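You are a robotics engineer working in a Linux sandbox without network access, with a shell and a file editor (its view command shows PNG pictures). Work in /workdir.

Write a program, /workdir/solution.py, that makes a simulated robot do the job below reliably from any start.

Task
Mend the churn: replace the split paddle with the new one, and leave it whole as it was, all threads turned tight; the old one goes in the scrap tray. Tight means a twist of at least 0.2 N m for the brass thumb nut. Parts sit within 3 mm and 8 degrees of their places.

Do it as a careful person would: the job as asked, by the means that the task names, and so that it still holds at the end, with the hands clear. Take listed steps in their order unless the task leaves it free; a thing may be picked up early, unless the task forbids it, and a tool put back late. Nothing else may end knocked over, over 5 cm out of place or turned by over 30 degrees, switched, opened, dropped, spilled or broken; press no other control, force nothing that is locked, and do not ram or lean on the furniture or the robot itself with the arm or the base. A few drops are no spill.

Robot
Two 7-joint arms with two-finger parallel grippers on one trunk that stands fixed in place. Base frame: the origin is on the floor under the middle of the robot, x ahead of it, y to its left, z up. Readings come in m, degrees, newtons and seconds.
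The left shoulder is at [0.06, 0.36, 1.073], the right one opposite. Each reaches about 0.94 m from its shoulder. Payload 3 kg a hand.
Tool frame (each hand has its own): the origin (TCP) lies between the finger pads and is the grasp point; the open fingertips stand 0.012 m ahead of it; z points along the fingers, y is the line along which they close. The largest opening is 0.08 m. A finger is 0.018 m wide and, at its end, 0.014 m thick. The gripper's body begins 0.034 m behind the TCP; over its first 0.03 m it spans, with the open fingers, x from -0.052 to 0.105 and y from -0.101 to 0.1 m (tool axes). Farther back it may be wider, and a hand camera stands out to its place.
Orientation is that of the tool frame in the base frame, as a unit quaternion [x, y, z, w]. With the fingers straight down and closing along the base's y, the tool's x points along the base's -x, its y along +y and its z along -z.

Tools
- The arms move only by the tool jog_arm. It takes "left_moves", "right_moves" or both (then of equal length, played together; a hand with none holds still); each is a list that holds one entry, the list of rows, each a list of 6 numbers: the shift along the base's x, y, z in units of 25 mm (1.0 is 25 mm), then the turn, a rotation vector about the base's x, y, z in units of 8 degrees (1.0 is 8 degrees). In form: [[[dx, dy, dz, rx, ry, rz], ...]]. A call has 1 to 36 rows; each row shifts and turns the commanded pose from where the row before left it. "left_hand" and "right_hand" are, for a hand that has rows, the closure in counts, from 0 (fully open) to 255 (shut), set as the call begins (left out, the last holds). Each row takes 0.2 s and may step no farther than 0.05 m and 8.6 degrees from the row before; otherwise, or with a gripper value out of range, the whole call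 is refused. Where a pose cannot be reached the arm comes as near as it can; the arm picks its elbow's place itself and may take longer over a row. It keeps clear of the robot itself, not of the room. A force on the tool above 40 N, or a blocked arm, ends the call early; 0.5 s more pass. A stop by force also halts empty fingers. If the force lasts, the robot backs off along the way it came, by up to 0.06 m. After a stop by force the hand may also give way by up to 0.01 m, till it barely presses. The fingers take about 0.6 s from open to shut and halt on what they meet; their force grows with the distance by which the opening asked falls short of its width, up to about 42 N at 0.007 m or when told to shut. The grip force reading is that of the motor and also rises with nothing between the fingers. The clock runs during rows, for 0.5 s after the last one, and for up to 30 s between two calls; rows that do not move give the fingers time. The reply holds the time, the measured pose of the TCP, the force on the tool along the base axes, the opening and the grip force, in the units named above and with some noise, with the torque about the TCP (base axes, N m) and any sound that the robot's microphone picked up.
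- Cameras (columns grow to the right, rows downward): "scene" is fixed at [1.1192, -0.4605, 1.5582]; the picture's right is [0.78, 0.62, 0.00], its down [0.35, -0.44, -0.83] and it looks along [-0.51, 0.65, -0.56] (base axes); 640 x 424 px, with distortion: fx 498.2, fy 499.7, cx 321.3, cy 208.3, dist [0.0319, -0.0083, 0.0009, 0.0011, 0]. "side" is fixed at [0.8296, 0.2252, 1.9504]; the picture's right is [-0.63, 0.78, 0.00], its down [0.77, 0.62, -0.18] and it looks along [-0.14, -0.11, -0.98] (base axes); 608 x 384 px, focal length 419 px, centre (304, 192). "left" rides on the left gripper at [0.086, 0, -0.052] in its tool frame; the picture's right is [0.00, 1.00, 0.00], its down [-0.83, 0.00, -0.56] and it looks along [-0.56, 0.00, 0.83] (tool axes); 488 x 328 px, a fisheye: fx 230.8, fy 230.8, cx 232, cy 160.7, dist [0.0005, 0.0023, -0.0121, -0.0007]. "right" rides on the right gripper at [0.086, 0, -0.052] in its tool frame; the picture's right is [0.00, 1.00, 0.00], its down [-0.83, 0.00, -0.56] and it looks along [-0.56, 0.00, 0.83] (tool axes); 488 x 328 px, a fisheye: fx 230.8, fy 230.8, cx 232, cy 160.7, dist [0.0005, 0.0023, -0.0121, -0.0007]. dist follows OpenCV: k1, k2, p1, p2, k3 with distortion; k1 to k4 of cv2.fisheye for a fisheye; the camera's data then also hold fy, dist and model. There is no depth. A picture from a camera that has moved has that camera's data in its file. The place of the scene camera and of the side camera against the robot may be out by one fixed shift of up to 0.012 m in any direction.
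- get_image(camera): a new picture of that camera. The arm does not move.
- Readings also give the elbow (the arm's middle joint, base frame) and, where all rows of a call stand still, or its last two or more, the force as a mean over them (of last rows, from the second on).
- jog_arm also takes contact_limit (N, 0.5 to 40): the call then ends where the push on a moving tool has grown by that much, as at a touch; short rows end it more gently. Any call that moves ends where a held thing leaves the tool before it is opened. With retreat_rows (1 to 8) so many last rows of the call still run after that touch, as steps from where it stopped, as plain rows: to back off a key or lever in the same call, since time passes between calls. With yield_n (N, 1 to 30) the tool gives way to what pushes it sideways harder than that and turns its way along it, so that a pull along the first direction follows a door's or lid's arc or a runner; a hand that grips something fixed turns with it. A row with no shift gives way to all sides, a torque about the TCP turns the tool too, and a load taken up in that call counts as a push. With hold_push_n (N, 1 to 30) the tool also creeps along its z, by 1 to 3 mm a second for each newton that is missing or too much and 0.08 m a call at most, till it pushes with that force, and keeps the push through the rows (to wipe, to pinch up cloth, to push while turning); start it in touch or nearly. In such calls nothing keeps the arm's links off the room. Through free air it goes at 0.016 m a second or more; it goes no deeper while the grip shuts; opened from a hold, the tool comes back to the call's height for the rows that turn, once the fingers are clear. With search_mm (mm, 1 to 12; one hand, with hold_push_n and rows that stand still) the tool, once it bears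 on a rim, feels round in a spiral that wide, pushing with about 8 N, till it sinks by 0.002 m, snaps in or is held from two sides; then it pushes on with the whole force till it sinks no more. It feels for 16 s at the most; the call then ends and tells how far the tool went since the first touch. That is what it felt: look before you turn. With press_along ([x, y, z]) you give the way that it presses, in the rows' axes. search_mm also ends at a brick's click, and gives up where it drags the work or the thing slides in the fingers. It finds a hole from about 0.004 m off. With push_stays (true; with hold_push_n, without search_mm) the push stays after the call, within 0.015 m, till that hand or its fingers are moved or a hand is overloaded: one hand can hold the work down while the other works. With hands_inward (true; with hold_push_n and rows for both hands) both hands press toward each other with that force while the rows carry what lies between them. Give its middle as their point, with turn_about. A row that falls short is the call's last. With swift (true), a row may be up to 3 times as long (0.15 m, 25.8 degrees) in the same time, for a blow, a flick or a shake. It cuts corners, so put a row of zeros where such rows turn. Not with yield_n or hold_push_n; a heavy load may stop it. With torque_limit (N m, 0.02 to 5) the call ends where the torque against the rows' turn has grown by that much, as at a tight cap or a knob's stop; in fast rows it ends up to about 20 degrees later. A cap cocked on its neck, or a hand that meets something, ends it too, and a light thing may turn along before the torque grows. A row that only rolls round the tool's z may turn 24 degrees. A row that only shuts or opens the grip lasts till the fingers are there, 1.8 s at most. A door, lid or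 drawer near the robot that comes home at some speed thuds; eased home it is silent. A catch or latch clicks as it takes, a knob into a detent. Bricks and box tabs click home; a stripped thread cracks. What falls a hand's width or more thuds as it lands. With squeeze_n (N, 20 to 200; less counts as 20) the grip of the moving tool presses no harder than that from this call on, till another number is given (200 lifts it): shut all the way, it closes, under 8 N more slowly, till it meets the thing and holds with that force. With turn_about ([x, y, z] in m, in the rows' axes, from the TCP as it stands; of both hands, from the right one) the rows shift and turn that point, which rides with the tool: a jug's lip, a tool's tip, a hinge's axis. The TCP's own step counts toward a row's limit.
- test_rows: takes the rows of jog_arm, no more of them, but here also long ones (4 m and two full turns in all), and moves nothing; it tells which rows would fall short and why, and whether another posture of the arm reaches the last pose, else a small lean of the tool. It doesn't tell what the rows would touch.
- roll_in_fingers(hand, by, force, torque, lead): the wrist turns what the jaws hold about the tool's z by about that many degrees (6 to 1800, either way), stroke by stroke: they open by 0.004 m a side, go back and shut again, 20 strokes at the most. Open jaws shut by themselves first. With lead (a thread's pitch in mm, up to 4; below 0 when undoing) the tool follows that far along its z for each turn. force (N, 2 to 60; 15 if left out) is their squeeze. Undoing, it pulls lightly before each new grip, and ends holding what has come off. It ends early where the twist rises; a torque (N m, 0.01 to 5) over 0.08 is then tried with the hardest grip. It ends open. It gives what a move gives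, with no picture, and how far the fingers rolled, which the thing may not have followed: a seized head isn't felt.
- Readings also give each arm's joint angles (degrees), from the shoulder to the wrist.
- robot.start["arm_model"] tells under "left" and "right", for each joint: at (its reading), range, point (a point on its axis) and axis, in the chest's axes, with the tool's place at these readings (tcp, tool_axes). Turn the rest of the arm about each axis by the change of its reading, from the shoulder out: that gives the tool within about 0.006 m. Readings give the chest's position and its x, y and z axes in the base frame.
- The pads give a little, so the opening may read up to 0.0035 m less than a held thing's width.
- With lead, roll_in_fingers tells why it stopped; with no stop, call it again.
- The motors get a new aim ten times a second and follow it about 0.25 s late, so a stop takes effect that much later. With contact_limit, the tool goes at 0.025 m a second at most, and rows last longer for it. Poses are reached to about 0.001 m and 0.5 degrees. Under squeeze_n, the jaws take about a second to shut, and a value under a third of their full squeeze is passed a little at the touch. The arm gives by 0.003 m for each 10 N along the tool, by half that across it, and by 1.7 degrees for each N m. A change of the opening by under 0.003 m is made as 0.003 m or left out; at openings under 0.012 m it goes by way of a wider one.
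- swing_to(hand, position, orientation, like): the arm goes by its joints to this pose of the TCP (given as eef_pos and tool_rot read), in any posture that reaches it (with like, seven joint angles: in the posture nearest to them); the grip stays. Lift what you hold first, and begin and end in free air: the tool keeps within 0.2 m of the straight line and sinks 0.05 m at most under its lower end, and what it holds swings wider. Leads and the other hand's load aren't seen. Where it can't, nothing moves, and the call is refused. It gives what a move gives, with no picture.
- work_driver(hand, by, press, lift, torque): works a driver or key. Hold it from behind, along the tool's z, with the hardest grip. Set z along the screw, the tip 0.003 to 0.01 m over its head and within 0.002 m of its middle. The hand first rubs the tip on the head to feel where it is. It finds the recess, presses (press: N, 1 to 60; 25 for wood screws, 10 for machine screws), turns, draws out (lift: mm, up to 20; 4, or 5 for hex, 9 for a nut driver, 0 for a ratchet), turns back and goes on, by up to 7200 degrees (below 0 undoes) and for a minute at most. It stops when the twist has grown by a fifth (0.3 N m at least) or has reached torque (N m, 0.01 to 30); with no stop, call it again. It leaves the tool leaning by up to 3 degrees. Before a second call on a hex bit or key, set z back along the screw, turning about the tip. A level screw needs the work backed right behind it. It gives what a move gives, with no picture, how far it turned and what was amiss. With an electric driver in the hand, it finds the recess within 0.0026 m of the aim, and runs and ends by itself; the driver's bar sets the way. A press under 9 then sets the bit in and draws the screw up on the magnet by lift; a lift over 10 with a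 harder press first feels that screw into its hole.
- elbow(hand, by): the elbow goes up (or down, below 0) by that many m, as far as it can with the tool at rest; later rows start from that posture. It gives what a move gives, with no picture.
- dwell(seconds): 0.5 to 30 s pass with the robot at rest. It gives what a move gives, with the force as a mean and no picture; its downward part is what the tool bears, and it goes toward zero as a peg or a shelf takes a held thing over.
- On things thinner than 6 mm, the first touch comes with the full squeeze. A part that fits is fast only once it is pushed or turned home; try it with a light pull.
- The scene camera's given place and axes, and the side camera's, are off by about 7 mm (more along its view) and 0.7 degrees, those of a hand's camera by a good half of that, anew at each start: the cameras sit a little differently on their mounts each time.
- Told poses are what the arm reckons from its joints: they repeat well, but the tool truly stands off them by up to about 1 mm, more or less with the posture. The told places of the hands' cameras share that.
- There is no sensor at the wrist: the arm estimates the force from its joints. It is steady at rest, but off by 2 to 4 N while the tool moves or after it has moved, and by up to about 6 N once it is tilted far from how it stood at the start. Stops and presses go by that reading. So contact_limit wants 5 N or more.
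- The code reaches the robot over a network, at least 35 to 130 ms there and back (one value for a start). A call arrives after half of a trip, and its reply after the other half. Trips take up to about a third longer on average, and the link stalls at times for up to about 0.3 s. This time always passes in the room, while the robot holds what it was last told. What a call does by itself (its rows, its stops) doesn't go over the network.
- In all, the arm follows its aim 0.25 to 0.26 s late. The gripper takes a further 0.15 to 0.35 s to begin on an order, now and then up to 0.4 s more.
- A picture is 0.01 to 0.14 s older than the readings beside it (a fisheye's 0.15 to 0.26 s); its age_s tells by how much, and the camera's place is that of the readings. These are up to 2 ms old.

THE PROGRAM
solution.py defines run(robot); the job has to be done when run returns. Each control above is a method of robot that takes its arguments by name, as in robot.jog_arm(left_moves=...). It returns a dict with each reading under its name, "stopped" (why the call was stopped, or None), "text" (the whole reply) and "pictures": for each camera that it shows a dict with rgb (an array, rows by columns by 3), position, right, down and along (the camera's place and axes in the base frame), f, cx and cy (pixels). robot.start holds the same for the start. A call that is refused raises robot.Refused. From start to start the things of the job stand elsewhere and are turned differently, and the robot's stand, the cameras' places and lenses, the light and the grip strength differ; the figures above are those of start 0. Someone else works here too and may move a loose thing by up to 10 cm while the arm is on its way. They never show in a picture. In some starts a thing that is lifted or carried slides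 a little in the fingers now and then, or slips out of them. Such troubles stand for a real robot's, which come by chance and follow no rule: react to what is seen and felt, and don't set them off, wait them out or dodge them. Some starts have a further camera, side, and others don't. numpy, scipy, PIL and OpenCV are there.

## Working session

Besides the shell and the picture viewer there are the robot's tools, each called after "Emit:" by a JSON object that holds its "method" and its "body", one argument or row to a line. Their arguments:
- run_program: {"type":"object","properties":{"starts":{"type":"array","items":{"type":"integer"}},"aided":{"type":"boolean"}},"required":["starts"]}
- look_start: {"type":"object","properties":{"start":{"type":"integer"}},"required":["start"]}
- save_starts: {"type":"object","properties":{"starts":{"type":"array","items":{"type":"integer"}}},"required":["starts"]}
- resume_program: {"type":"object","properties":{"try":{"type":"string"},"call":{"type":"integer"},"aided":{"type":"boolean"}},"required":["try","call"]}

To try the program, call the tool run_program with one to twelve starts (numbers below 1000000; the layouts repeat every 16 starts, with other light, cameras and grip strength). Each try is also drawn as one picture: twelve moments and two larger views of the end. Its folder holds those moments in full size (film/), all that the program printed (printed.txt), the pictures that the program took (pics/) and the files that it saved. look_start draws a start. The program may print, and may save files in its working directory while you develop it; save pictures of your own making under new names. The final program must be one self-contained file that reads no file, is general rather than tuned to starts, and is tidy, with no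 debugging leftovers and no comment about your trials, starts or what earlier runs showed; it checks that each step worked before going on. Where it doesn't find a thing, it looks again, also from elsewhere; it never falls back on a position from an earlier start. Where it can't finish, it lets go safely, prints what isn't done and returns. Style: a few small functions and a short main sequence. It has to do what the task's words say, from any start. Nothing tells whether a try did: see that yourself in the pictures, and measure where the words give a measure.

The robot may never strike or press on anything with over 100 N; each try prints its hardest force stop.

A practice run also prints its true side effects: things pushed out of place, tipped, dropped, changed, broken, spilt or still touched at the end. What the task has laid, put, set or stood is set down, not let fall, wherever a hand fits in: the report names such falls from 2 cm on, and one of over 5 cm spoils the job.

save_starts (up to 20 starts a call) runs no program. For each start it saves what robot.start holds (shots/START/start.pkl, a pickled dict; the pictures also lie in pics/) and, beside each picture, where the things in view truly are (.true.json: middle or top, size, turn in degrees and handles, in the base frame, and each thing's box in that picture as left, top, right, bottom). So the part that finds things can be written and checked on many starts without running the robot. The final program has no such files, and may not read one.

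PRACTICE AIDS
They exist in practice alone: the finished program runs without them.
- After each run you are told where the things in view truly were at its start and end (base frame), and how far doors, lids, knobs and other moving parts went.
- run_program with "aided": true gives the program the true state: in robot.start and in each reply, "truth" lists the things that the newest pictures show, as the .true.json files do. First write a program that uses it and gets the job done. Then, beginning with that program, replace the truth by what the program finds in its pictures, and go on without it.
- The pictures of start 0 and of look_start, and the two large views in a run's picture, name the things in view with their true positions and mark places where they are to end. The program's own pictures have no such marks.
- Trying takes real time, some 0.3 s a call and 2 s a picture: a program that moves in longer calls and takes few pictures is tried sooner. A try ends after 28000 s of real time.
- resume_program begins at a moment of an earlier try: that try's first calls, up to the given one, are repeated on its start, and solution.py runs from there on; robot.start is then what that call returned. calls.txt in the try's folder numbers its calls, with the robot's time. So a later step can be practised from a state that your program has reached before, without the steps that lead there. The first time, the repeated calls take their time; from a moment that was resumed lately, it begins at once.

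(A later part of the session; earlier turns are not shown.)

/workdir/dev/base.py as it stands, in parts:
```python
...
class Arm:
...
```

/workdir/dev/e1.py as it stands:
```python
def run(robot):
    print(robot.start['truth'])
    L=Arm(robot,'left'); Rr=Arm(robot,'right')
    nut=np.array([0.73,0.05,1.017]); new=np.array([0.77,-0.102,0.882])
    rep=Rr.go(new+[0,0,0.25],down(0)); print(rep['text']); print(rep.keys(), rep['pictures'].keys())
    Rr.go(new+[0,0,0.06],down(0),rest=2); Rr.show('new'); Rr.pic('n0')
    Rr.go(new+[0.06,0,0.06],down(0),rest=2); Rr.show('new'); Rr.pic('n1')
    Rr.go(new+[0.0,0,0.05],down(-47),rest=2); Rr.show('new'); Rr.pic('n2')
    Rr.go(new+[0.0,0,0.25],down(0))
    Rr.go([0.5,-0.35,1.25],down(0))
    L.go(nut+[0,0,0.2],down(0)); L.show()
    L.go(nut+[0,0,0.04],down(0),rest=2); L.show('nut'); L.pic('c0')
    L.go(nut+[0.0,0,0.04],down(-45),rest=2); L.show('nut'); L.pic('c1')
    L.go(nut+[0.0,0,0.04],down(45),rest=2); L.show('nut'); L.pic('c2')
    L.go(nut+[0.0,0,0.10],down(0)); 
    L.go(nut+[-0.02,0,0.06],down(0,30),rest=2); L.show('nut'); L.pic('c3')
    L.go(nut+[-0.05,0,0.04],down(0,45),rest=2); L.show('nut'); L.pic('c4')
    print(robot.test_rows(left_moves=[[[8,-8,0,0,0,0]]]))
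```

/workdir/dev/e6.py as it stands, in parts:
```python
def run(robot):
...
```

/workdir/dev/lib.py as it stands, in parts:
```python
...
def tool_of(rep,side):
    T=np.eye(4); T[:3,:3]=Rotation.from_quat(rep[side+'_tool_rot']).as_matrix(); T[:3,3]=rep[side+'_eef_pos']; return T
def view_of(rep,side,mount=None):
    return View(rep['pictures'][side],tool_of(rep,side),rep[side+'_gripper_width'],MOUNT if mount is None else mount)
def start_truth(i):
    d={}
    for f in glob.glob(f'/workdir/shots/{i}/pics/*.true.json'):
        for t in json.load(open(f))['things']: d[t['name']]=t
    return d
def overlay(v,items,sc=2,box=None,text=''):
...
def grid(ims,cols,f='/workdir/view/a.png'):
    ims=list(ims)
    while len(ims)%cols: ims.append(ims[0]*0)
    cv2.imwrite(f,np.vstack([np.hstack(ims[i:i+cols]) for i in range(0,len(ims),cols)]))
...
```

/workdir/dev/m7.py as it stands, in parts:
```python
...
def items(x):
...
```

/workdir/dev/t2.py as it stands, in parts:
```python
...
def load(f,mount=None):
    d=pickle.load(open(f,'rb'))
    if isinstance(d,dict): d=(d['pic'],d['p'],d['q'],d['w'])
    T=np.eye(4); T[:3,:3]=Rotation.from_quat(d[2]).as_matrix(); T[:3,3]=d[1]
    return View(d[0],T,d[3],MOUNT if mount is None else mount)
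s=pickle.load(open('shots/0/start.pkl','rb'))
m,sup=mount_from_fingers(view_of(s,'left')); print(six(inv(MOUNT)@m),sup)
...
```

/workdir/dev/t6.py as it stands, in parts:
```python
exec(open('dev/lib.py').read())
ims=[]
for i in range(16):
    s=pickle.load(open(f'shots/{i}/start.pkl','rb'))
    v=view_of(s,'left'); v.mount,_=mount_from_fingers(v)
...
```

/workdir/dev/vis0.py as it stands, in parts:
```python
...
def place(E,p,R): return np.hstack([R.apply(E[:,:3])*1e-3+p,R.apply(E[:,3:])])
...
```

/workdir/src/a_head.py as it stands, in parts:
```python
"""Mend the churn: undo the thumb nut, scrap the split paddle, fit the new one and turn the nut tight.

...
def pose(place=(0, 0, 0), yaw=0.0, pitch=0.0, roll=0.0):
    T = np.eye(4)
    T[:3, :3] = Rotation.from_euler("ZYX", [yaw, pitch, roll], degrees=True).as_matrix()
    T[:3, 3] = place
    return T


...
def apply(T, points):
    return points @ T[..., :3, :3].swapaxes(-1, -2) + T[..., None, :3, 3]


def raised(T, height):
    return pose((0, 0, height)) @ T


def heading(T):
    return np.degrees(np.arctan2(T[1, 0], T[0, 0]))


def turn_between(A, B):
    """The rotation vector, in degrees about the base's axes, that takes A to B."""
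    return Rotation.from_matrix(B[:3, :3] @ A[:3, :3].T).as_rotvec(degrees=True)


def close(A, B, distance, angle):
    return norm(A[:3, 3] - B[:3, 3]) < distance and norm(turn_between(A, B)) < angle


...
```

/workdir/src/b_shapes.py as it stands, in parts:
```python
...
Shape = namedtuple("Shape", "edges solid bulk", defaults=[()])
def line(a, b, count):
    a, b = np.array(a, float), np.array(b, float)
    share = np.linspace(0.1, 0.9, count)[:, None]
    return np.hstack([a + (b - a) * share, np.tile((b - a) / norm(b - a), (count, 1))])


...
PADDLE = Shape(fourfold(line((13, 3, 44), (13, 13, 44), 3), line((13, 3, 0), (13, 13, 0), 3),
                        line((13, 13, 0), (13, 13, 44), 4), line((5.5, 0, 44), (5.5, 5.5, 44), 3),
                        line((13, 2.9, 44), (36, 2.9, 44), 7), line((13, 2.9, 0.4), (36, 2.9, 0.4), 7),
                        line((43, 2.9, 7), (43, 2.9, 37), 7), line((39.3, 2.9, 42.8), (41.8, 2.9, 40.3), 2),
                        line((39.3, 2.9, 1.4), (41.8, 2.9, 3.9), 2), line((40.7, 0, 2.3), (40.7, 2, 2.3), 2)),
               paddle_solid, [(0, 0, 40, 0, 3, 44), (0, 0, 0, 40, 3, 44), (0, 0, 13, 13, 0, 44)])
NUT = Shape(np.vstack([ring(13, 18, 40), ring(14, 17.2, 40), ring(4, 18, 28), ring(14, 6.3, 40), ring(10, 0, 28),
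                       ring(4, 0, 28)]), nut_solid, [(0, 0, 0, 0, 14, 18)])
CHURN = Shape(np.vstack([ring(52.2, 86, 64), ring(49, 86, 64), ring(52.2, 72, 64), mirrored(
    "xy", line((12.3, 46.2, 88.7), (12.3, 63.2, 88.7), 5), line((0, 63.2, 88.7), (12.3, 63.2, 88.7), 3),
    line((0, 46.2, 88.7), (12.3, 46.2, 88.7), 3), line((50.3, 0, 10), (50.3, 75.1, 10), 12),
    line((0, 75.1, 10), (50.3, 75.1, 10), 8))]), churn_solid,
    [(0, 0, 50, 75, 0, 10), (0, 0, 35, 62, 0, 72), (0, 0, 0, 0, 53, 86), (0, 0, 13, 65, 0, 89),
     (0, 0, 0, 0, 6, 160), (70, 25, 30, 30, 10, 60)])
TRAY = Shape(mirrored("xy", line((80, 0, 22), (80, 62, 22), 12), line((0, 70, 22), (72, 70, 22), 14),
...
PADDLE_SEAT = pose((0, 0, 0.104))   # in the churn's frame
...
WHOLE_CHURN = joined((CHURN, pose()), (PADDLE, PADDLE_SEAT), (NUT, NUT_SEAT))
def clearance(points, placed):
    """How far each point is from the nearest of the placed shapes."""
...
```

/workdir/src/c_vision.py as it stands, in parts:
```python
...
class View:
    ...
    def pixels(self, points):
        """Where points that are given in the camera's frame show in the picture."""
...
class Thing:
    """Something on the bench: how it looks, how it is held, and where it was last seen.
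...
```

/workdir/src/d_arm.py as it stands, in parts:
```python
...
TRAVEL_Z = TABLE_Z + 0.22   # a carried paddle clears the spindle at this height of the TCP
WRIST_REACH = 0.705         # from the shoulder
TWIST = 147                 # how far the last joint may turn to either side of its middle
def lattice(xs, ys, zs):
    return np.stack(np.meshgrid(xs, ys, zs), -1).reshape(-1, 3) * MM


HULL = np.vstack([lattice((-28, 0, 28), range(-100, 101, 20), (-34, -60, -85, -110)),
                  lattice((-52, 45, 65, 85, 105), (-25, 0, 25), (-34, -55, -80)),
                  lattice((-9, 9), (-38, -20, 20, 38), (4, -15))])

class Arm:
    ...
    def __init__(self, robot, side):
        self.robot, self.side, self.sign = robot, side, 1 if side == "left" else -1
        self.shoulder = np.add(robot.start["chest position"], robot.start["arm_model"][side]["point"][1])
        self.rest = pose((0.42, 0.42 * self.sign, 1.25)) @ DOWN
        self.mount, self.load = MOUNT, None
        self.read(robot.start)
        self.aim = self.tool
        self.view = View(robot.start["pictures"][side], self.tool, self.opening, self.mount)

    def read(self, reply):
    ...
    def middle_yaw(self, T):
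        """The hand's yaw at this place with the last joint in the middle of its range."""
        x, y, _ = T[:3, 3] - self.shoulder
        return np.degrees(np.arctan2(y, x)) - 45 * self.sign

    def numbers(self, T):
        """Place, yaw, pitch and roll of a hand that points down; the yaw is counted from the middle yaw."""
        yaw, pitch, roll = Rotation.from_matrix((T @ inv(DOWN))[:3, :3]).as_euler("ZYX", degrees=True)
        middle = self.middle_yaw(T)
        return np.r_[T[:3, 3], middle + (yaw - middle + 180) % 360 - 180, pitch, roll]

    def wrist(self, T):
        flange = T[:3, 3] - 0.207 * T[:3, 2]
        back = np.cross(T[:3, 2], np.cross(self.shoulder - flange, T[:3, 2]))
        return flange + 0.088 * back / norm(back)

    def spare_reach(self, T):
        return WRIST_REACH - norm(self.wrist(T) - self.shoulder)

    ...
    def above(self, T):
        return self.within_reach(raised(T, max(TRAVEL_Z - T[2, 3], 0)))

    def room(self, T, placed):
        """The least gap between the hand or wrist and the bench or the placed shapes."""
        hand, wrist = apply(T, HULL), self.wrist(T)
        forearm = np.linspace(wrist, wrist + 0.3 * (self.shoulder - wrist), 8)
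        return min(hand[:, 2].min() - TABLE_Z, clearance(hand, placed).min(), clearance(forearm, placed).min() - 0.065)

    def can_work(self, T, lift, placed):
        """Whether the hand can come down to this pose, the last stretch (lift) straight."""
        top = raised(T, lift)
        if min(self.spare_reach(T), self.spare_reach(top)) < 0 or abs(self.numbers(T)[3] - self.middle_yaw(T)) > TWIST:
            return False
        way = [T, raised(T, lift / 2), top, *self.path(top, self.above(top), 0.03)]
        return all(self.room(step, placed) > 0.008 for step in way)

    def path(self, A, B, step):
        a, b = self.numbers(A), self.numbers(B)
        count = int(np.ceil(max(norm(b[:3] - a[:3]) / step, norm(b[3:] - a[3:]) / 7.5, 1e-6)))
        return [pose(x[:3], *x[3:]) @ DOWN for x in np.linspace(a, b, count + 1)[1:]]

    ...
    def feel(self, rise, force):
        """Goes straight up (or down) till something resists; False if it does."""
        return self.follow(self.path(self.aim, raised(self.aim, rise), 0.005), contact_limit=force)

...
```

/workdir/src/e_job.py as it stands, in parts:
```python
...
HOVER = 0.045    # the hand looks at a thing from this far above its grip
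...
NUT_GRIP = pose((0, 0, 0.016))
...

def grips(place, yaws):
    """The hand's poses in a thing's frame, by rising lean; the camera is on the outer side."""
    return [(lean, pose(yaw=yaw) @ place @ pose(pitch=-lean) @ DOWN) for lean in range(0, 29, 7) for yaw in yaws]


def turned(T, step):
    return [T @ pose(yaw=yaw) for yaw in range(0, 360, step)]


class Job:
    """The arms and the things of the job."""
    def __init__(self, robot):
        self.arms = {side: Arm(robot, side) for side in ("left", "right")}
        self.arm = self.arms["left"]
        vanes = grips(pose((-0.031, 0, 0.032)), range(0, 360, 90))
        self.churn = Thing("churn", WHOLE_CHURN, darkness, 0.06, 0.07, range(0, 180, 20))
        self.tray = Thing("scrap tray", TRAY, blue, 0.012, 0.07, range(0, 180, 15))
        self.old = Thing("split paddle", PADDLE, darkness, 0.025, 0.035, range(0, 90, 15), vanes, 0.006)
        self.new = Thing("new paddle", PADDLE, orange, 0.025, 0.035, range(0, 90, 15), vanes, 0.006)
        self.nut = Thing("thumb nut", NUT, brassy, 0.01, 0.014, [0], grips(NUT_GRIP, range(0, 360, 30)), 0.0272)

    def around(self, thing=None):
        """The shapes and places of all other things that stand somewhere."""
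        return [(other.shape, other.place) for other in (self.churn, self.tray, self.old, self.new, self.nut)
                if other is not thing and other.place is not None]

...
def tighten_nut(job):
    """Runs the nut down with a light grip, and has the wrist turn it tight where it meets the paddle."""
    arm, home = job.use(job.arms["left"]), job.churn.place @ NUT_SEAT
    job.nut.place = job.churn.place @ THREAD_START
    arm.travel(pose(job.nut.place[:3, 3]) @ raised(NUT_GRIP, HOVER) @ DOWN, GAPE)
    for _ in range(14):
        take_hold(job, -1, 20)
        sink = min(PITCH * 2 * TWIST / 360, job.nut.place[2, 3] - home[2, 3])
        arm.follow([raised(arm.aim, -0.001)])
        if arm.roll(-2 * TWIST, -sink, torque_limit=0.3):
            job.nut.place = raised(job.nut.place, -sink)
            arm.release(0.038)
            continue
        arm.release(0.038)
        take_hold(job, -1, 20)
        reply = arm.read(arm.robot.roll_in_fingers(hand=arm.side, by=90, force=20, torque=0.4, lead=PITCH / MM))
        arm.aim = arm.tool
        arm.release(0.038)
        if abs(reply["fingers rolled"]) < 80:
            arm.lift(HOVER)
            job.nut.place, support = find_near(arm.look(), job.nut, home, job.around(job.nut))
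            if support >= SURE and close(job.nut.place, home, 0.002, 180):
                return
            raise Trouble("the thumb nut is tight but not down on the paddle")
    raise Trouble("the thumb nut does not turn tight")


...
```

```bash
cd /workdir; cat > dev/mock.py <<'E'
import sys,copy
exec(open('dev/lib.py').read())
S0=pickle.load(open('shots/0/start.pkl','rb'))
LAY=[]
for i in range(16):
    tr=start_truth(i); s=pickle.load(open(f'shots/{i}/start.pkl','rb'))
    LAY.append((tr,{k:tool_of(s,k) for k in('left','right')}))
class Mock:
    class Refused(Exception): pass
    def __init__(s,i,rng=None):
        tr,s.T=copy.deepcopy(LAY[i]); s.w={'left':.08,'right':.08}; s.t=0; s.held={}; s.turns=6.7; s.n=0; s.minroom=1; s.pics=0; s.log=[]
        ch=pose((*tr['split paddle']['centre'][:2],.86))
        s.P={'churn':ch,'split paddle':ch@PADDLE_SEAT,'thumb nut':ch@NUT_SEAT,'new paddle':pose((*tr['new paddle']['centre'][:2],.86),tr['new paddle']['yaw']),'scrap tray':pose((*tr['scrap tray']['top'][:2],.86),tr['scrap tray']['yaw'])}
        if rng is not None:
            while 1:
                a=rng.uniform(0,6.28); T=pose(np.array([np.cos(a),np.sin(a),0])*rng.uniform(.03,.1))@s.P['new paddle']@pose(yaw=rng.uniform(0,90)); r=T[:3,3]-ch[:3,3]
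                if -.05<r[0]<.25 and abs(r[1])<.41 and clearance(T[:3,3][None],[(CHURN,ch),(TRAY,s.P['scrap tray'])])[0]>.05: break
            s.P['new paddle']=T
        s.start=dict(s.reply(),arm_model=S0['arm_model'],pictures={'left':0,'right':0}); s.start['chest position']=S0['chest position']
    def reply(s,stopped=None):
        r={'stopped':stopped,'time':s.t,'text':''}
        for k in s.T: r.update({k+'_eef_pos':s.T[k][:3,3].copy(),k+'_tool_rot':Rotation.from_matrix(s.T[k][:3,:3]).as_quat(),k+'_gripper_width':s.w[k]})
        return r
    def get_image(s,camera): s.t+=.6; s.pics+=1; return dict(s.reply(),pictures={camera:0})
    def roll_in_fingers(s,**k): s.t+=10; return dict(s.reply(),**{'fingers rolled':5})
    def jog_arm(s,**k):
        side='left' if 'left_moves' in k else 'right'; rows=np.array(k[side+'_moves'][0]); s.t+=.6; s.n+=1; arm=Arm.__new__(Arm); arm.shoulder=np.array([.06,.36 if side=='left' else -.36,1.073]); arm.sign=1 if side=='left' else -1
        assert 1<=len(rows)<=36
        if side+'_hand' in k:
            w=.08*(1-k[side+'_hand']/255); s.t+=.6*(len(rows)==1)
            if w>.01: s.held.pop(side,None); s.w[side]=w
            else:
                s.w[side]=0
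                for n,T in s.P.items():
                    d=(inv(T)@s.T[side])[:3,3]
                    if n=='thumb nut' and norm(d-[0,0,.016])<.006 or 'paddle' in n and abs(norm(d[:2])-.031)<.004 and abs(d[2]-.032)<.006:
                        s.w[side]=.0272 if 'nut' in n else .006; s.held[side]=(n,inv(s.T[side])@T)
        for r in rows:
            sh,an=norm(r[:3])*.025,norm(r[3:])*8
            if sh>.05 or an>(24 if norm(r[3:5])<.05 and sh<.001 else 8.6): raise s.Refused(f'row {r}')
            s.t+=max(.2,sh/.025 if 'contact_limit' in k else 0)
            T=s.T[side].copy(); T[:3,3]+=r[:3]*.025; T[:3,:3]=Rotation.from_rotvec(r[3:]*8,degrees=True).as_matrix()@T[:3,:3]
            n,H=s.held.get(side,(None,0)); ch=s.P['churn']
            onstud=n=='thumb nut' and norm(s.P[n][:2,3]-ch[:2,3])<.002 and s.P[n][2,3]<1.017
            if onstud:
                if s.turns>0 and r[2]>.1: return s.reply('contact')
                s.turns=max(0,s.turns-r[5]*8/360)
                if s.turns>6.8: s.turns=6.8; return s.reply('torque')
            if n:
                N=T@H; floor=.86
                if norm(N[:2,3]-ch[:2,3])<.003: floor=.964 if 'paddle' in n else 1.0155 if s.turns==0 and abs(r[5])<1 else 1.0
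                elif norm(N[:2,3]-s.P['scrap tray'][:2,3])<.05: floor=.864
                if N[2,3]<floor-1e-4 and r[2]<0:
                    T[2,3]+=floor-N[2,3]; s.T[side]=T; s.P[n]=T@H; return s.reply('contact')
                s.P[n]=N
                if onstud and s.turns>0 and r[5]<0: s.P[n][2,3]=1.008+(6.8-s.turns)*.0011
            s.T[side]=T
            if arm.spare_reach(T)<-.012: s.log.append(('reach',side,round(arm.spare_reach(T),3)))
            if abs(arm.numbers(T)[3]-arm.middle_yaw(T))>160: s.log.append(('twist',side))
            sh={'churn':CHURN,'scrap tray':TRAY,'thumb nut':NUT}
            s.minroom=min(s.minroom,arm.room(T,[(sh.get(m,PADDLE),P) for m,P in s.P.items() if m!=n and norm(P[:3,3]-T[:3,3])>.06 or m=='churn']))
        return s.reply()
class View:
    def __init__(s,p,tool,o,m): s.tool=tool
    def visible(s,*a): return None
def mount_from_fingers(v): return MOUNT,1
def adjust(a,b,d): return np.zeros(len(d)),1
def find(v,t,o): return R.P[t.name].copy(),1
def find_near(v,t,g,o):
    T=min(turned(R.P[t.name],90),key=lambda T:norm(turn_between(T,g))) if t.name!='thumb nut' else pose(R.P[t.name][:3,3],heading(g))
    return T,1*close(T,g,.015,10)
def find_in_hand(v,t,g): return v.tool@inv(g),1
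def bare_wood(v,o):
    x,y=np.meshgrid(np.arange(*BENCH[0],CELL),np.arange(*BENCH[1],CELL),indexing='ij'); c=R.P['churn'][:3,3]
    return np.dstack([x,y,x*0+.86]),np.min([x-c[0]+.09,c[0]+.29-x,.45-abs(y-c[1])],0)
_plan=plan
def plan(job,thing,*a):
    r=_plan(job,thing,*a)
    if thing is job.new: R.choice=(r[0].side,round(np.degrees(np.arccos(-r[1][2,2]))))
    return r
N=int(sys.argv[1]); rng=np.random.default_rng(0) if len(sys.argv)>2 else None
for i in range(N):
    R=Mock(i%16,rng); R.choice=None; rel=(R.P['new paddle']-R.P['churn'])[:2,3]; t=time.time(); run(R)
    print(i,'churn',R.P['churn'][:2,3],'rel',rel.round(3),R.choice,'t %.0f calls %d pics %d room %.3f cpu %.1f'%(R.t,R.n,R.pics,R.minroom,time.time()-t),R.log[:3])
E
python3 dev/mock.py 16
```

```text
The churn is mended.
0 churn [0.73 0.05] rel [ 0.04  -0.152] ('right', 0) t 304 calls 143 pics 14 room 0.010 cpu 1.3 []Traceback (most recent call last):
  File "/workdir/dev/mock.py", line 83, in <module>
    R=Mock(i%16,rng); R.choice=None; rel=(R.P['new paddle']-R.P['churn'])[:2,3]; t=time.time(); run(R)
  File "/workdir/dev/mock.py", line 13, in __init__
    s.P={'churn':ch,'split paddle':ch@PADDLE_SEAT,'thumb nut':ch@NUT_SEAT,'new paddle':pose((*tr['new paddle']['centre'][:2],.86),tr['new paddle']['yaw']),'scrap tray':pose((*tr['scrap tray']['top'][:2],.86),tr['scrap tray']['yaw'])}
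                                                                                                                                                                               ~~~~~~~~~~~~~~~~^^^^^^^
KeyError: 'top'
```

```bash
cd /workdir; python3 - <<'E'
exec(open('dev/lib.py').read())
for i in range(16): print(i,start_truth(i)['scrap tray'])
E
sed -i "s/tr\['scrap tray'\]\['top'\]/(tr['scrap tray'].get('top') or tr['scrap tray']['centre'])/" dev/mock.py; python3 dev/mock.py 16 | grep -v "is mended"
```

```text
0 {'name': 'scrap tray', 'top': [0.826, 0.339, 0.864], 'size': [0.148, 0.128], 'yaw': -118.0}
1 {'name': 'scrap tray', 'centre': [0.784, 0.35, 0.871], 'size': [0.16, 0.14, 0.022], 'yaw': -79.0, 'tilt': 0, 'foot_top_z': [0.86, 0.882], 'box': [198, 153, 276, 212]}
2 {'name': 'scrap tray', 'top': [0.814, 0.224, 0.864], 'size': [0.148, 0.128], 'yaw': -108.0}
3 {'name': 'scrap tray', 'top': [0.761, 0.354, 0.864], 'size': [0.148, 0.128], 'yaw': -58.0}
4 {'name': 'scrap tray', 'top': [0.697, 0.249, 0.864], 'size': [0.148, 0.128], 'yaw': -93.0}
5 {'name': 'scrap tray', 'centre': [0.761, 0.342, 0.871], 'size': [0.16, 0.14, 0.022], 'yaw': -101.0, 'tilt': 0, 'foot_top_z': [0.86, 0.882], 'box': [223, 98, 310, 169]}
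6 {'name': 'scrap tray', 'top': [0.753, 0.389, 0.864], 'size': [0.148, 0.128], 'yaw': -99.0}
7 {'name': 'scrap tray', 'top': [0.788, 0.341, 0.864], 'size': [0.148, 0.128], 'yaw': -51.0}
8 {'name': 'scrap tray', 'centre': [0.65, 0.384, 0.871], 'size': [0.16, 0.14, 0.022], 'yaw': -80.0, 'tilt': 0, 'foot_top_z': [0.86, 0.882], 'box': [156, 129, 241, 196]}
9 {'name': 'scrap tray', 'centre': [0.746, 0.23, 0.871], 'size': [0.16, 0.14, 0.022], 'yaw': -96.0, 'tilt': 0, 'foot_top_z': [0.86, 0.882], 'box': [181, 93, 261, 161]}
10 {'name': 'scrap tray', 'top': [0.822, 0.3, 0.864], 'size': [0.148, 0.128], 'yaw': -72.0}
11 {'name': 'scrap tray', 'top': [0.726, 0.371, 0.864], 'size': [0.148, 0.128], 'yaw': -96.0}
12 {'name': 'scrap tray', 'centre': [0.743, 0.461, 0.871], 'size': [0.16, 0.14, 0.022], 'yaw': -67.0, 'tilt': 0, 'foot_top_z': [0.86, 0.882], 'box': [210, 155, 296, 221]}
13 {'name': 'scrap tray', 'top': [0.7, 0.244, 0.864], 'size': [0.148, 0.128], 'yaw': -74.0}
14 {'name': 'scrap tray', 'top': [0.794, 0.23, 0.864], 'size': [0.148, 0.128], 'yaw': -85.0}
15 {'name': 'scrap tray', 'centre': [0.689, 0.312, 0.871], 'size': [0.16, 0.14, 0.022], 'yaw': -91.0, 'tilt': 0, 'foot_top_z': [0.86, 0.882], 'box': [194, 117, 282, 182]}
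0 churn [0.73 0.05] rel [ 0.04  -0.152] ('right', 0) t 304 calls 143 pics 14 room 0.010 cpu 1.2 []
1 churn [0.73 0.15] rel [ 0.025 -0.125] ('right', 21) t 306 calls 143 pics 14 room 0.010 cpu 1.4 []
2 churn [0.68 0.05] rel [ 0.053 -0.166] ('right', 0) t 303 calls 143 pics 14 room 0.010 cpu 1.4 []
Stopped: neither hand gets at the new paddle. Not done: fit new paddle, seat nut, tighten nut
3 churn [0.68 0.15] rel [ 0.133 -0.099] None t 139 calls 65 pics 7 room 0.010 cpu 0.7 []
4 churn [0.68 0.05] rel [ 0.122 -0.23 ] ('right', 0) t 303 calls 143 pics 14 room 0.010 cpu 1.4 []
5 churn [0.68 0.05] rel [-0.01  -0.131] ('left', 0) t 294 calls 141 pics 14 room 0.010 cpu 1.1 []
6 churn [0.68 0.15] rel [ 0.067 -0.277] ('left', 7) t 294 calls 141 pics 14 room 0.010 cpu 1.2 []
7 churn [0.68 0.1 ] rel [ 0.082 -0.195] ('right', 0) t 302 calls 143 pics 14 room 0.010 cpu 1.3 []
Stopped: neither hand gets at the new paddle. Not done: fit new paddle, seat nut, tighten nut
8 churn [0.63 0.2 ] rel [ 0.145 -0.065] None t 137 calls 65 pics 7 room 0.010 cpu 0.7 []
Stopped: neither hand gets at the new paddle. Not done: fit new paddle, seat nut, tighten nut
9 churn [0.68 0.05] rel [ 0.171 -0.08 ] None t 139 calls 65 pics 7 room 0.010 cpu 0.8 []
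10 churn [0.68 0.1 ] rel [ 0.031 -0.248] ('left', 7) t 293 calls 141 pics 14 room 0.010 cpu 1.2 []
11 churn [0.68 0.1 ] rel [ 0.141 -0.194] ('right', 0) t 303 calls 143 pics 14 room 0.010 cpu 1.1 []
12 churn [0.63 0.2 ] rel [ 0.02  -0.113] ('left', 0) t 293 calls 141 pics 14 room 0.008 cpu 1.1 []
13 churn [0.68 0.05] rel [ 0.075 -0.136] ('right', 0) t 305 calls 143 pics 14 room 0.010 cpu 1.4 []
14 churn [0.68 0.05] rel [-0.023 -0.268] ('left', 7) t 294 calls 141 pics 14 room 0.010 cpu 1.4 []
15 churn [0.68 0.05] rel [ 0.055 -0.297] ('right', 0) t 303 calls 143 pics 14 room 0.010 cpu 1.2 []
```

```bash
cd /workdir; cat > dev/p1.py <<'E'
import sys; sys.argv=['',0]
exec(open('dev/mock.py').read())
for i in (3,8,9):
    R=Mock(i); job=Job(R); job.churn.shape=CHURN; job.churn.place=R.P['churn']; job.tray.place=R.P['scrap tray']; job.new.place=R.P['new paddle']
    o=job.around(job.new)
    for side,arm in job.arms.items():
        for lean,g in job.new.grips:
            T=job.new.place@g; top=raised(T,HOVER)
            sp=min(arm.spare_reach(T),arm.spare_reach(top))
            if sp<-0.012: continue
            way=[T,top,*arm.path(top,arm.above(top),.03)]
            hand=min(clearance(apply(W,HULL),o).min() for W in way); fore=min(clearance(np.linspace(arm.wrist(W),arm.wrist(W)*.7+.3*arm.shoulder,8),o).min()-.065 for W in way)
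            seat=max(arm.spare_reach(raised(job.churn.place@S@g,.07)) for S in turned(PADDLE_SEAT,90))
            print(i,side,'lean',lean,'yaw %4.0f twist %4.0f spare %.3f hand %.3f fore %.3f seat %.3f'%(arm.numbers(T)[3],arm.numbers(T)[3]-arm.middle_yaw(T),sp,hand,fore,seat))
E
python3 dev/p1.py
```

```text
3 left lean 0 yaw  -71 twist   -5 spare -0.004 hand 0.006 fore 0.014 seat 0.132
3 left lean 0 yaw   19 twist   88 spare -0.001 hand 0.000 fore 0.028 seat 0.132
3 left lean 7 yaw  -71 twist   -5 spare 0.012 hand 0.000 fore 0.005 seat 0.158
3 left lean 7 yaw   19 twist   88 spare 0.017 hand 0.000 fore 0.031 seat 0.158
3 left lean 14 yaw  -71 twist   -5 spare 0.027 hand 0.000 fore -0.005 seat 0.183
3 left lean 14 yaw   19 twist   88 spare 0.035 hand 0.000 fore 0.033 seat 0.183
3 left lean 21 yaw  -71 twist   -5 spare 0.041 hand 0.000 fore -0.014 seat 0.207
3 left lean 21 yaw   19 twist   88 spare 0.051 hand 0.000 fore 0.036 seat 0.207
3 left lean 28 yaw  -71 twist   -5 spare 0.054 hand 0.000 fore -0.020 seat 0.229
3 left lean 28 yaw   19 twist   88 spare 0.066 hand 0.000 fore 0.040 seat 0.229
3 right lean 14 yaw   19 twist  -55 spare 0.011 hand 0.000 fore 0.096 seat 0.026
3 right lean 21 yaw   19 twist  -55 spare 0.033 hand 0.000 fore 0.090 seat 0.045
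3 right lean 28 yaw   19 twist  -55 spare 0.050 hand 0.000 fore 0.087 seat 0.062
8 left lean 0 yaw -154 twist  -93 spare 0.017 hand 0.006 fore 0.011 seat 0.190
8 left lean 0 yaw  -64 twist   -3 spare 0.061 hand 0.000 fore 0.012 seat 0.190
8 left lean 0 yaw   26 twist   90 spare 0.062 hand 0.000 fore 0.018 seat 0.190
8 left lean 0 yaw -244 twist -180 spare 0.018 hand 0.044 fore 0.016 seat 0.190
8 left lean 7 yaw -154 twist  -93 spare -0.003 hand 0.009 fore 0.015 seat 0.217
8 left lean 7 yaw  -64 twist   -3 spare 0.078 hand 0.000 fore 0.006 seat 0.217
8 left lean 7 yaw   26 twist   90 spare 0.080 hand 0.000 fore 0.017 seat 0.217
8 left lean 7 yaw -244 twist -180 spare -0.001 hand 0.050 fore 0.026 seat 0.217
8 left lean 14 yaw  -64 twist   -3 spare 0.094 hand 0.000 fore -0.001 seat 0.243
8 left lean 14 yaw   26 twist   90 spare 0.097 hand 0.000 fore 0.018 seat 0.243
8 left lean 21 yaw  -64 twist   -3 spare 0.108 hand 0.000 fore -0.005 seat 0.267
8 left lean 21 yaw   26 twist   90 spare 0.112 hand 0.000 fore 0.019 seat 0.267
8 left lean 28 yaw  -64 twist   -3 spare 0.121 hand 0.000 fore -0.006 seat 0.291
8 left lean 28 yaw   26 twist   90 spare 0.126 hand 0.000 fore 0.022 seat 0.291
8 right lean 14 yaw   26 twist  -54 spare -0.000 hand 0.000 fore 0.085 seat 0.024
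8 right lean 21 yaw   26 twist  -54 spare 0.021 hand 0.000 fore 0.077 seat 0.042
8 right lean 28 yaw   26 twist  -54 spare 0.039 hand 0.000 fore 0.072 seat 0.058
9 left lean 21 yaw  -10 twist   62 spare 0.006 hand 0.000 fore -0.027 seat 0.164
9 left lean 28 yaw  -10 twist   62 spare 0.023 hand 0.000 fore -0.040 seat 0.185
9 right lean 14 yaw  -10 twist  -79 spare -0.000 hand 0.000 fore 0.050 seat 0.088
9 right lean 21 yaw  -10 twist  -79 spare 0.018 hand 0.000 fore 0.042 seat 0.109
9 right lean 28 yaw  -10 twist  -79 spare 0.034 hand 0.000 fore 0.038 seat 0.128
9 right lean 28 yaw   80 twist   14 spare -0.005 hand 0.041 fore 0.133 seat 0.128
```

```bash
cd /workdir; cat > dev/t7.py <<'E'
exec(open('dev/lib.py').read())
ims=[]
for i in range(16):
    s=pickle.load(open(f'shots/{i}/start.pkl','rb')); tr=start_truth(i); p=s['pictures']['scene']
    R=np.array([p['right'],p['down'],p['along']]); c=(np.array([*tr['split paddle']['centre'][:2],.92])+[.03,0,0]-p['position'])@R.T
    u=(p['cx']+p['f']*c[0]/c[2],p['cy']+p['f']*c[1]/c[2])
    im=cv2.getRectSubPix(p['rgb'][:,:,::-1].copy(),(150,130),u); im=cv2.resize(im,None,fx=2.6,fy=2.6,interpolation=cv2.INTER_CUBIC); cv2.putText(im,str(i),(4,14),0,.5,(255,0,0),1); ims.append(im)
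grid(ims,4)
E
python3 dev/t7.py
```

```text
(no output)
```

View /workdir/view/a.png

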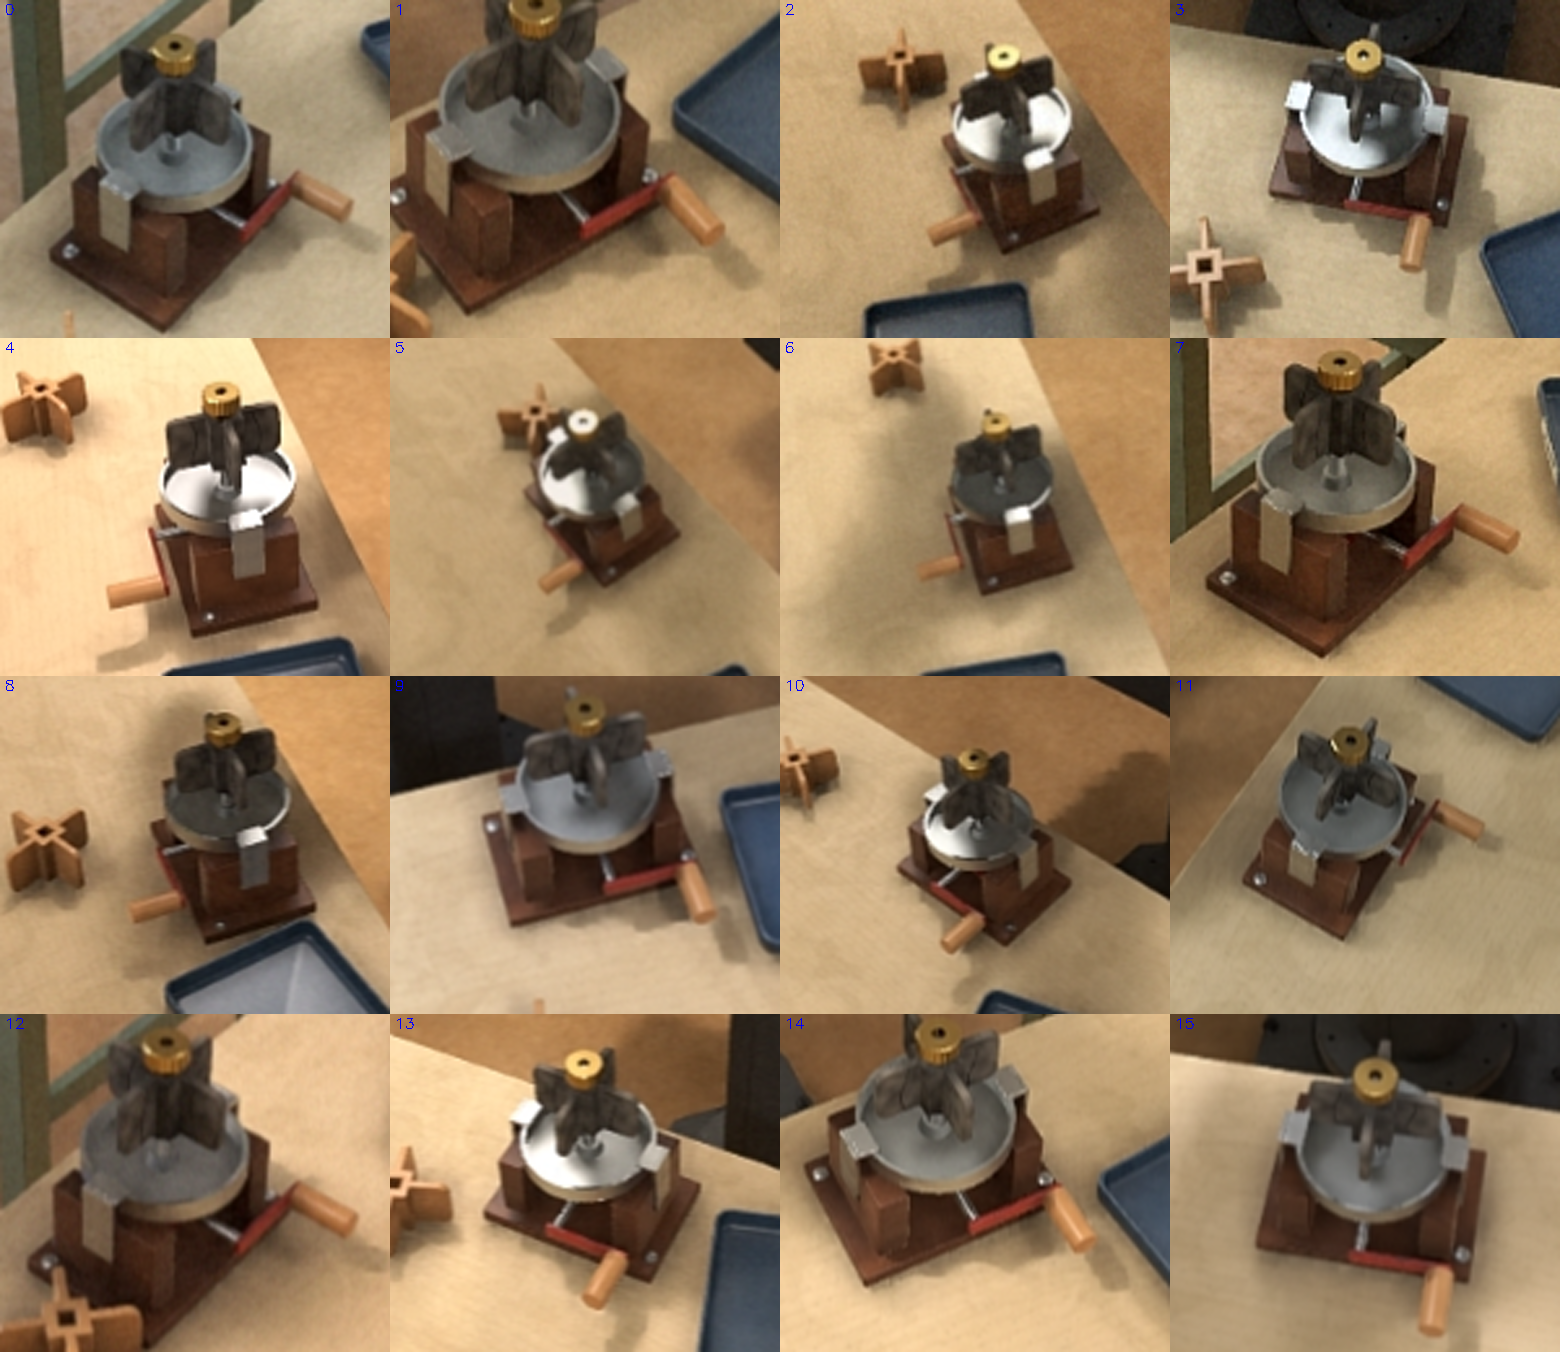

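```bash
cd /workdir; python3 - <<'E'
p='src/b_shapes.py'; s=open(p).read()
s=s.replace("(70, 25, 30, 30, 10, 60)]","(60, 28, 0, 30, 7, 52), (84, 56, 18, 0, 9, 54)]")
open(p,'w').write(s)
p='src/d_arm.py'; s=open(p).read()
s=s.replace("WRIST_REACH = 0.705 ","WRIST_REACH = 0.711 ")
s=s.replace('''HULL = np.vstack([lattice((-28, 0, 28), range(-100, 101, 20), (-34, -60, -85, -110)),
                  lattice((-52, 45, 65, 85, 105), (-25, 0, 25), (-34, -55, -80)),
                  lattice((-9, 9), (-38, -20, 20, 38), (4, -15))])''','''PALM = np.vstack([lattice((-26, 0, 26), range(-100, 101, 20), (-34, -60, -85, -110)),
                  lattice((-52, -39, 45, 65, 85, 105), (-25, 0, 25), (-34, -55, -80))])
HULL = np.vstack([PALM, lattice((-9, 9), (-38, -20, 20, 38), (4, -15))])''')
open(p,'w').write(s)
p='src/e_job.py'; s=open(p).read()
s=s.replace('''def grips(place, yaws):
    """The hand's poses in a thing's frame, by rising lean; the camera is on the outer side."""
    return [(lean, pose(yaw=yaw) @ place @ pose(pitch=-lean) @ DOWN) for lean in range(0, 29, 7) for yaw in yaws]
''','''def grips(shape, place, yaws):
    """The hand's poses in a thing's frame, each with a mark for how awkward it is."""
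    options = [(abs(lean) + flip / 15, pose(yaw=yaw) @ place @ pose(pitch=-lean) @ pose(yaw=flip) @ DOWN)
               for lean in range(-21, 36, 7) for flip in (0, 180) for yaw in yaws]
    return [(mark, grip) for mark, grip in options if clearance(apply(grip, PALM), [(shape, pose())]).min() > 0.004]
''')
s=s.replace("grips(pose((-0.031, 0, 0.032)), range(0, 360, 90))","grips(PADDLE, pose((-0.031, 0, 0.032)), range(0, 360, 90))")
s=s.replace("grips(NUT_GRIP, range(0, 360, 30))","grips(NUT, NUT_GRIP, range(0, 360, 30))")
open(p,'w').write(s)
E
cat > dev/p2.py <<'E'
import sys; sys.argv=['',0]
exec(open('dev/mock.py').read())
from collections import Counter
def one(i,rng):
    R=Mock(i,rng); job=Job(R); job.churn.shape=CHURN; job.churn.place=R.P['churn']; job.tray.place=R.P['scrap tray']; job.new.place=R.P['new paddle']
    rel=(R.P['new paddle']-R.P['churn'])[:2,3]
    try: arm,g,*_=_plan(job,job.new,[job.churn.place@S for S in turned(PADDLE_SEAT,90)],.07)
    except Trouble:
        anyg=any(a.can_work(job.new.place@g,HOVER,job.around(job.new)) for a in job.arms.values() for _,g in job.new.grips)
        return ('relay' if anyg else 'none'),rel,R
    inside=(g[:3,0]@g[:3,3]*1<0.0) if 0 else (g[:2,0]@g[:2,3]<0)
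    return (arm.side,round(np.degrees(np.arccos(-g[2,2]))),'in' if inside else 'out'),rel,R
for i in range(16): print(i,*one(i,None)[:2])
rng=np.random.default_rng(0); c=Counter()
for i in range(320):
    r,rel,R=one(i%16,rng); c[r]+=1
    if r in('relay','none'): print(i%16,r,R.P['churn'][:2,3],rel.round(3),round(heading(R.P['new paddle'])%90))
print(c)
v=view_of(pickle.load(open('shots/9/start.pkl','rb')),'left') if 0 else None
E
python3 dev/p2.py
cat > dev/t8.py <<'E'
exec(open('dev/lib.py').read())
ims=[]
for i in (9,5,13,4):
    s=pickle.load(open(f'shots/{i}/start.pkl','rb')); v=view_of(s,'left'); v.mount,_=mount_from_fingers(v)
    ch=pose((*start_truth(i)['split paddle']['centre'][:2],.86)); ch,_=find_near(v,Thing('',WHOLE_CHURN,0,0,0,[0,1]),ch,())
    e=np.vstack([line((60,-5,45),(60,62,45),8),line((62,56,45),(110,56,45),8)])
    u=v.pixels(apply(inv(v.camera)@ch,np.array([[.04,0,.05]])))[0].astype(int)
    ims.append(overlay(v,[(Shape(e,lambda x,y,z:x>1e9),ch)],sc=5,box=(u[0]-45,u[1]-45,u[0]+45,u[1]+45)))
grid(ims,4)
E
python3 dev/t8.py
```

```text
0 ('right', 0, 'out') [ 0.04  -0.152]
1 ('right', 21, 'out') [ 0.025 -0.125]
2 ('right', 0, 'out') [ 0.053 -0.166]
3 ('left', 0, 'out') [ 0.133 -0.099]
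4 ('right', 0, 'out') [ 0.122 -0.23 ]
5 ('left', 0, 'out') [-0.01  -0.131]
6 ('left', 7, 'out') [ 0.067 -0.277]
7 ('right', 0, 'out') [ 0.082 -0.195]
8 ('left', 0, 'out') [ 0.145 -0.065]
9 ('right', 28, 'out') [ 0.171 -0.08 ]
10 ('left', 0, 'out') [ 0.031 -0.248]
11 ('right', 0, 'out') [ 0.141 -0.194]
12 ('left', 0, 'out') [ 0.02  -0.113]
13 ('right', 0, 'out') [ 0.075 -0.136]
14 ('left', 7, 'out') [-0.023 -0.268]
15 ('right', 0, 'out') [ 0.055 -0.297]
1 none [0.73 0.15] [ 0.111 -0.116] 13
13 none [0.68 0.05] [ 0.131 -0.078] 45
9 none [0.68 0.05] [ 0.205 -0.041] 54
9 none [0.68 0.05] [ 0.204 -0.017] 76
9 none [0.68 0.05] [ 0.127 -0.083] 60
9 none [0.68 0.05] [ 0.229 -0.029] 81
1 none [0.73 0.15] [ 0.102 -0.147] 13
1 none [0.73 0.15] [ 0.089 -0.15 ] 14
9 none [0.68 0.05] [ 0.158 -0.002] 39
1 none [0.73 0.15] [ 0.118 -0.097] 68
9 none [0.68 0.05] [ 0.169 -0.029] 40
9 none [0.68 0.05] [ 0.124 -0.006] 31
11 none [0.68 0.1 ] [ 0.122 -0.112] 20
9 none [0.68 0.05] [ 0.146 -0.009] 14
Counter({('right', 0, 'out'): 102, ('left', 0, 'out'): 88, ('left', 7, 'out'): 27, ('left', 14, 'out'): 27, ('right', 7, 'out'): 15, 'none': 14, ('right', 14, 'out'): 10, ('left', 0, 'in'): 10, ('right', 21, 'out'): 8, ('left', 21, 'out'): 7, ('right', 28, 'out'): 4, ('left', 28, 'out'): 2, ('left', 7, 'in'): 2, ('left', 21, 'in'): 1, ('right', 0, 'in'): 1, ('left', 14, 'in'): 1, ('left', 35, 'in'): 1})
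```

View /workdir/view/a.png

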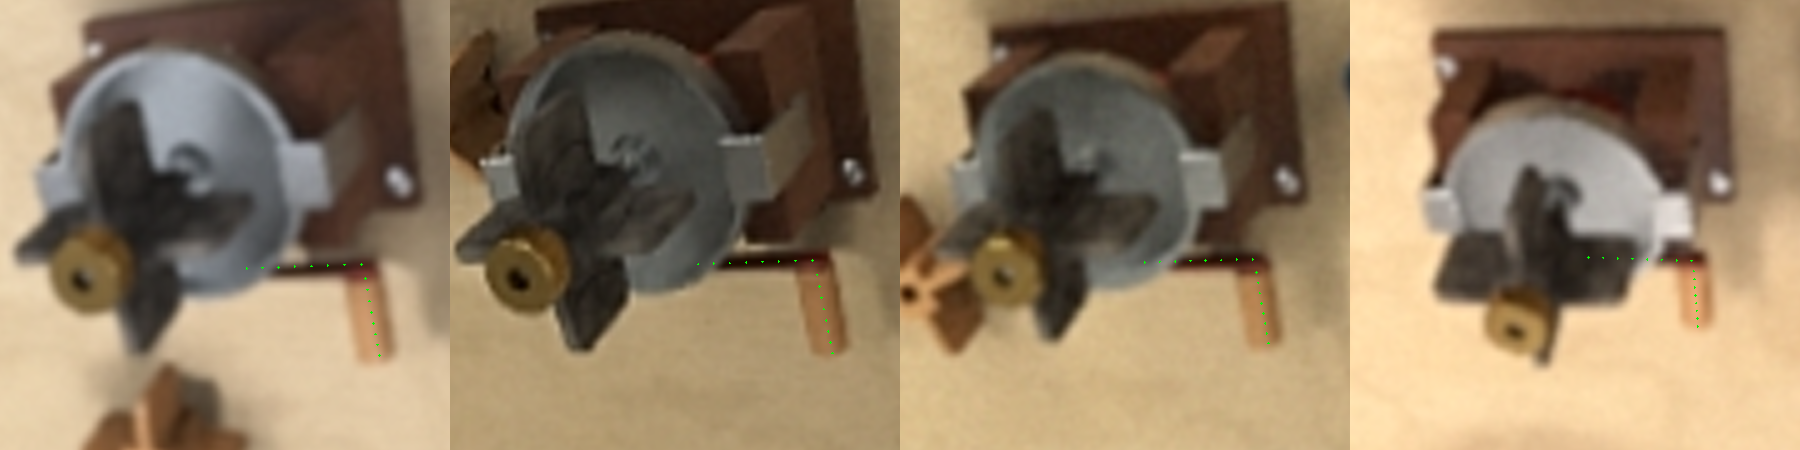

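```bash
cd /workdir; cat > dev/shim.py <<'E'


# ================= development shim
import pickle as _pk, time as _tm, traceback as _tb
np.set_printoptions(precision=4, suppress=True, linewidth=200)
_LOG=[]; _TR={}
def _six(T): return np.r_[T[:3,3]/MM,Rotation.from_matrix(T[:3,:3]).as_euler('ZYX',degrees=True)].round(1).tolist()
class _Spy:
    def __init__(s,r): s.r=r; s.start=r.start; s.Refused=r.Refused; s.n=0; s.t0=_tm.time()
    def __getattr__(s,name):
        f=getattr(s.r,name)
        def call(**k):
            s.n+=1
            try: rep=f(**k)
            except s.r.Refused as e: print('REFUSED',name,k,e); raise
            side=k.get('camera') or k.get('hand') or ('left' if 'left_moves' in k else 'right')
            if side not in('left','right'): side='left'
            T=pose(rep[side+'_eef_pos']); T[:3,:3]=Rotation.from_quat(rep[side+'_tool_rot']).as_matrix()
            kk={a:b for a,b in k.items() if not a.endswith('_moves')}
            rows=np.array(k.get(side+'_moves',[[]])[0]).reshape(-1,6)
            print(f"#{s.n} t{rep['time']:.1f} r{_tm.time()-s.t0:.0f} {side[0].upper()} {name[:4]} n{len(rows)} d{(rows.sum(0)*[25,25,25,8,8,8]).round(1).tolist()} {kk} -> {_six(T@inv(DOWN))} F{rep[side+'_force']} T{rep[side+'_ft_torque']} w{rep[side+'_gripper_width']} q7 {rep[side+'_joint angles'][6]}", ('STOP '+rep['stopped'][:110]) if rep['stopped'] else '')
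            ex=[l for l in rep['text'].split('\n') if l.strip() and not l.startswith(('right_','chest','left_','time','left joints','right joints','stopped'))]
            if ex: print('      |',' | '.join(ex)[:600])
            if name=='get_image':
                _LOG.append(dict(n=s.n,side=side,pic=rep['pictures'][side],tool=T,w=rep[side+'_gripper_width'],truth=rep.get('truth')))
                _TR.clear(); _TR.update({t['name'].replace('brass ',''):t for t in rep.get('truth') or []})
                if _TR: print('      truth',{n:(t.get('centre') or t.get('top'),t['yaw'],t.get('tilt')) for n,t in _TR.items()})
            return rep
        return call
def _wrap(name):
    f=globals()[name]
    def g(view,thing,*a):
        t=_tm.process_time(); r=f(view,thing,*a)
        print(f'      {name} {thing.name}:',None if r[0] is None else _six(r[0]),'support %.2f cpu %.1f'%(r[1],_tm.process_time()-t))
        if _LOG: _LOG[-1].setdefault('finds',[]).append((name,thing.name,r,view.mount))
        return r
    globals()[name]=g
for _n in('find','find_near','find_in_hand'): _wrap(_n)
def _step(f):
    def g(job):
        print('=====',f.__name__); f(job)
        print('   places',{t.name:_six(t.place) for t in(job.churn,job.tray,job.old,job.new,job.nut) if t.place is not None},'mount',_six(inv(MOUNT)@job.arms['left'].mount))
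    g.__name__=f.__name__; return g
STEPS=tuple(_step(f) for f in STEPS)
_run=run
def run(robot):
    for side in('left','right'):
        T=pose(robot.start[side+'_eef_pos']); T[:3,:3]=Rotation.from_quat(robot.start[side+'_tool_rot']).as_matrix()
        if side in robot.start.get('pictures',{}): _LOG.insert(0,dict(n=0,side=side,pic=robot.start['pictures'][side],tool=T,w=robot.start[side+'_gripper_width'],truth=robot.start.get('truth')))
    try: _run(_Spy(robot))
    except Exception: print(_tb.format_exc())
    finally: _pk.dump(_LOG,open('log.pkl','wb'))
E
cat > dev/build.sh <<'E'
#!/bin/bash
cd /workdir; cat src/*.py > solution.py
[ "$1" = dev ] && cat dev/shim.py >> solution.py
python3 -m py_compile solution.py && wc -l solution.py
E
chmod +x dev/build.sh; dev/build.sh dev
```

```text
973 solution.py
```

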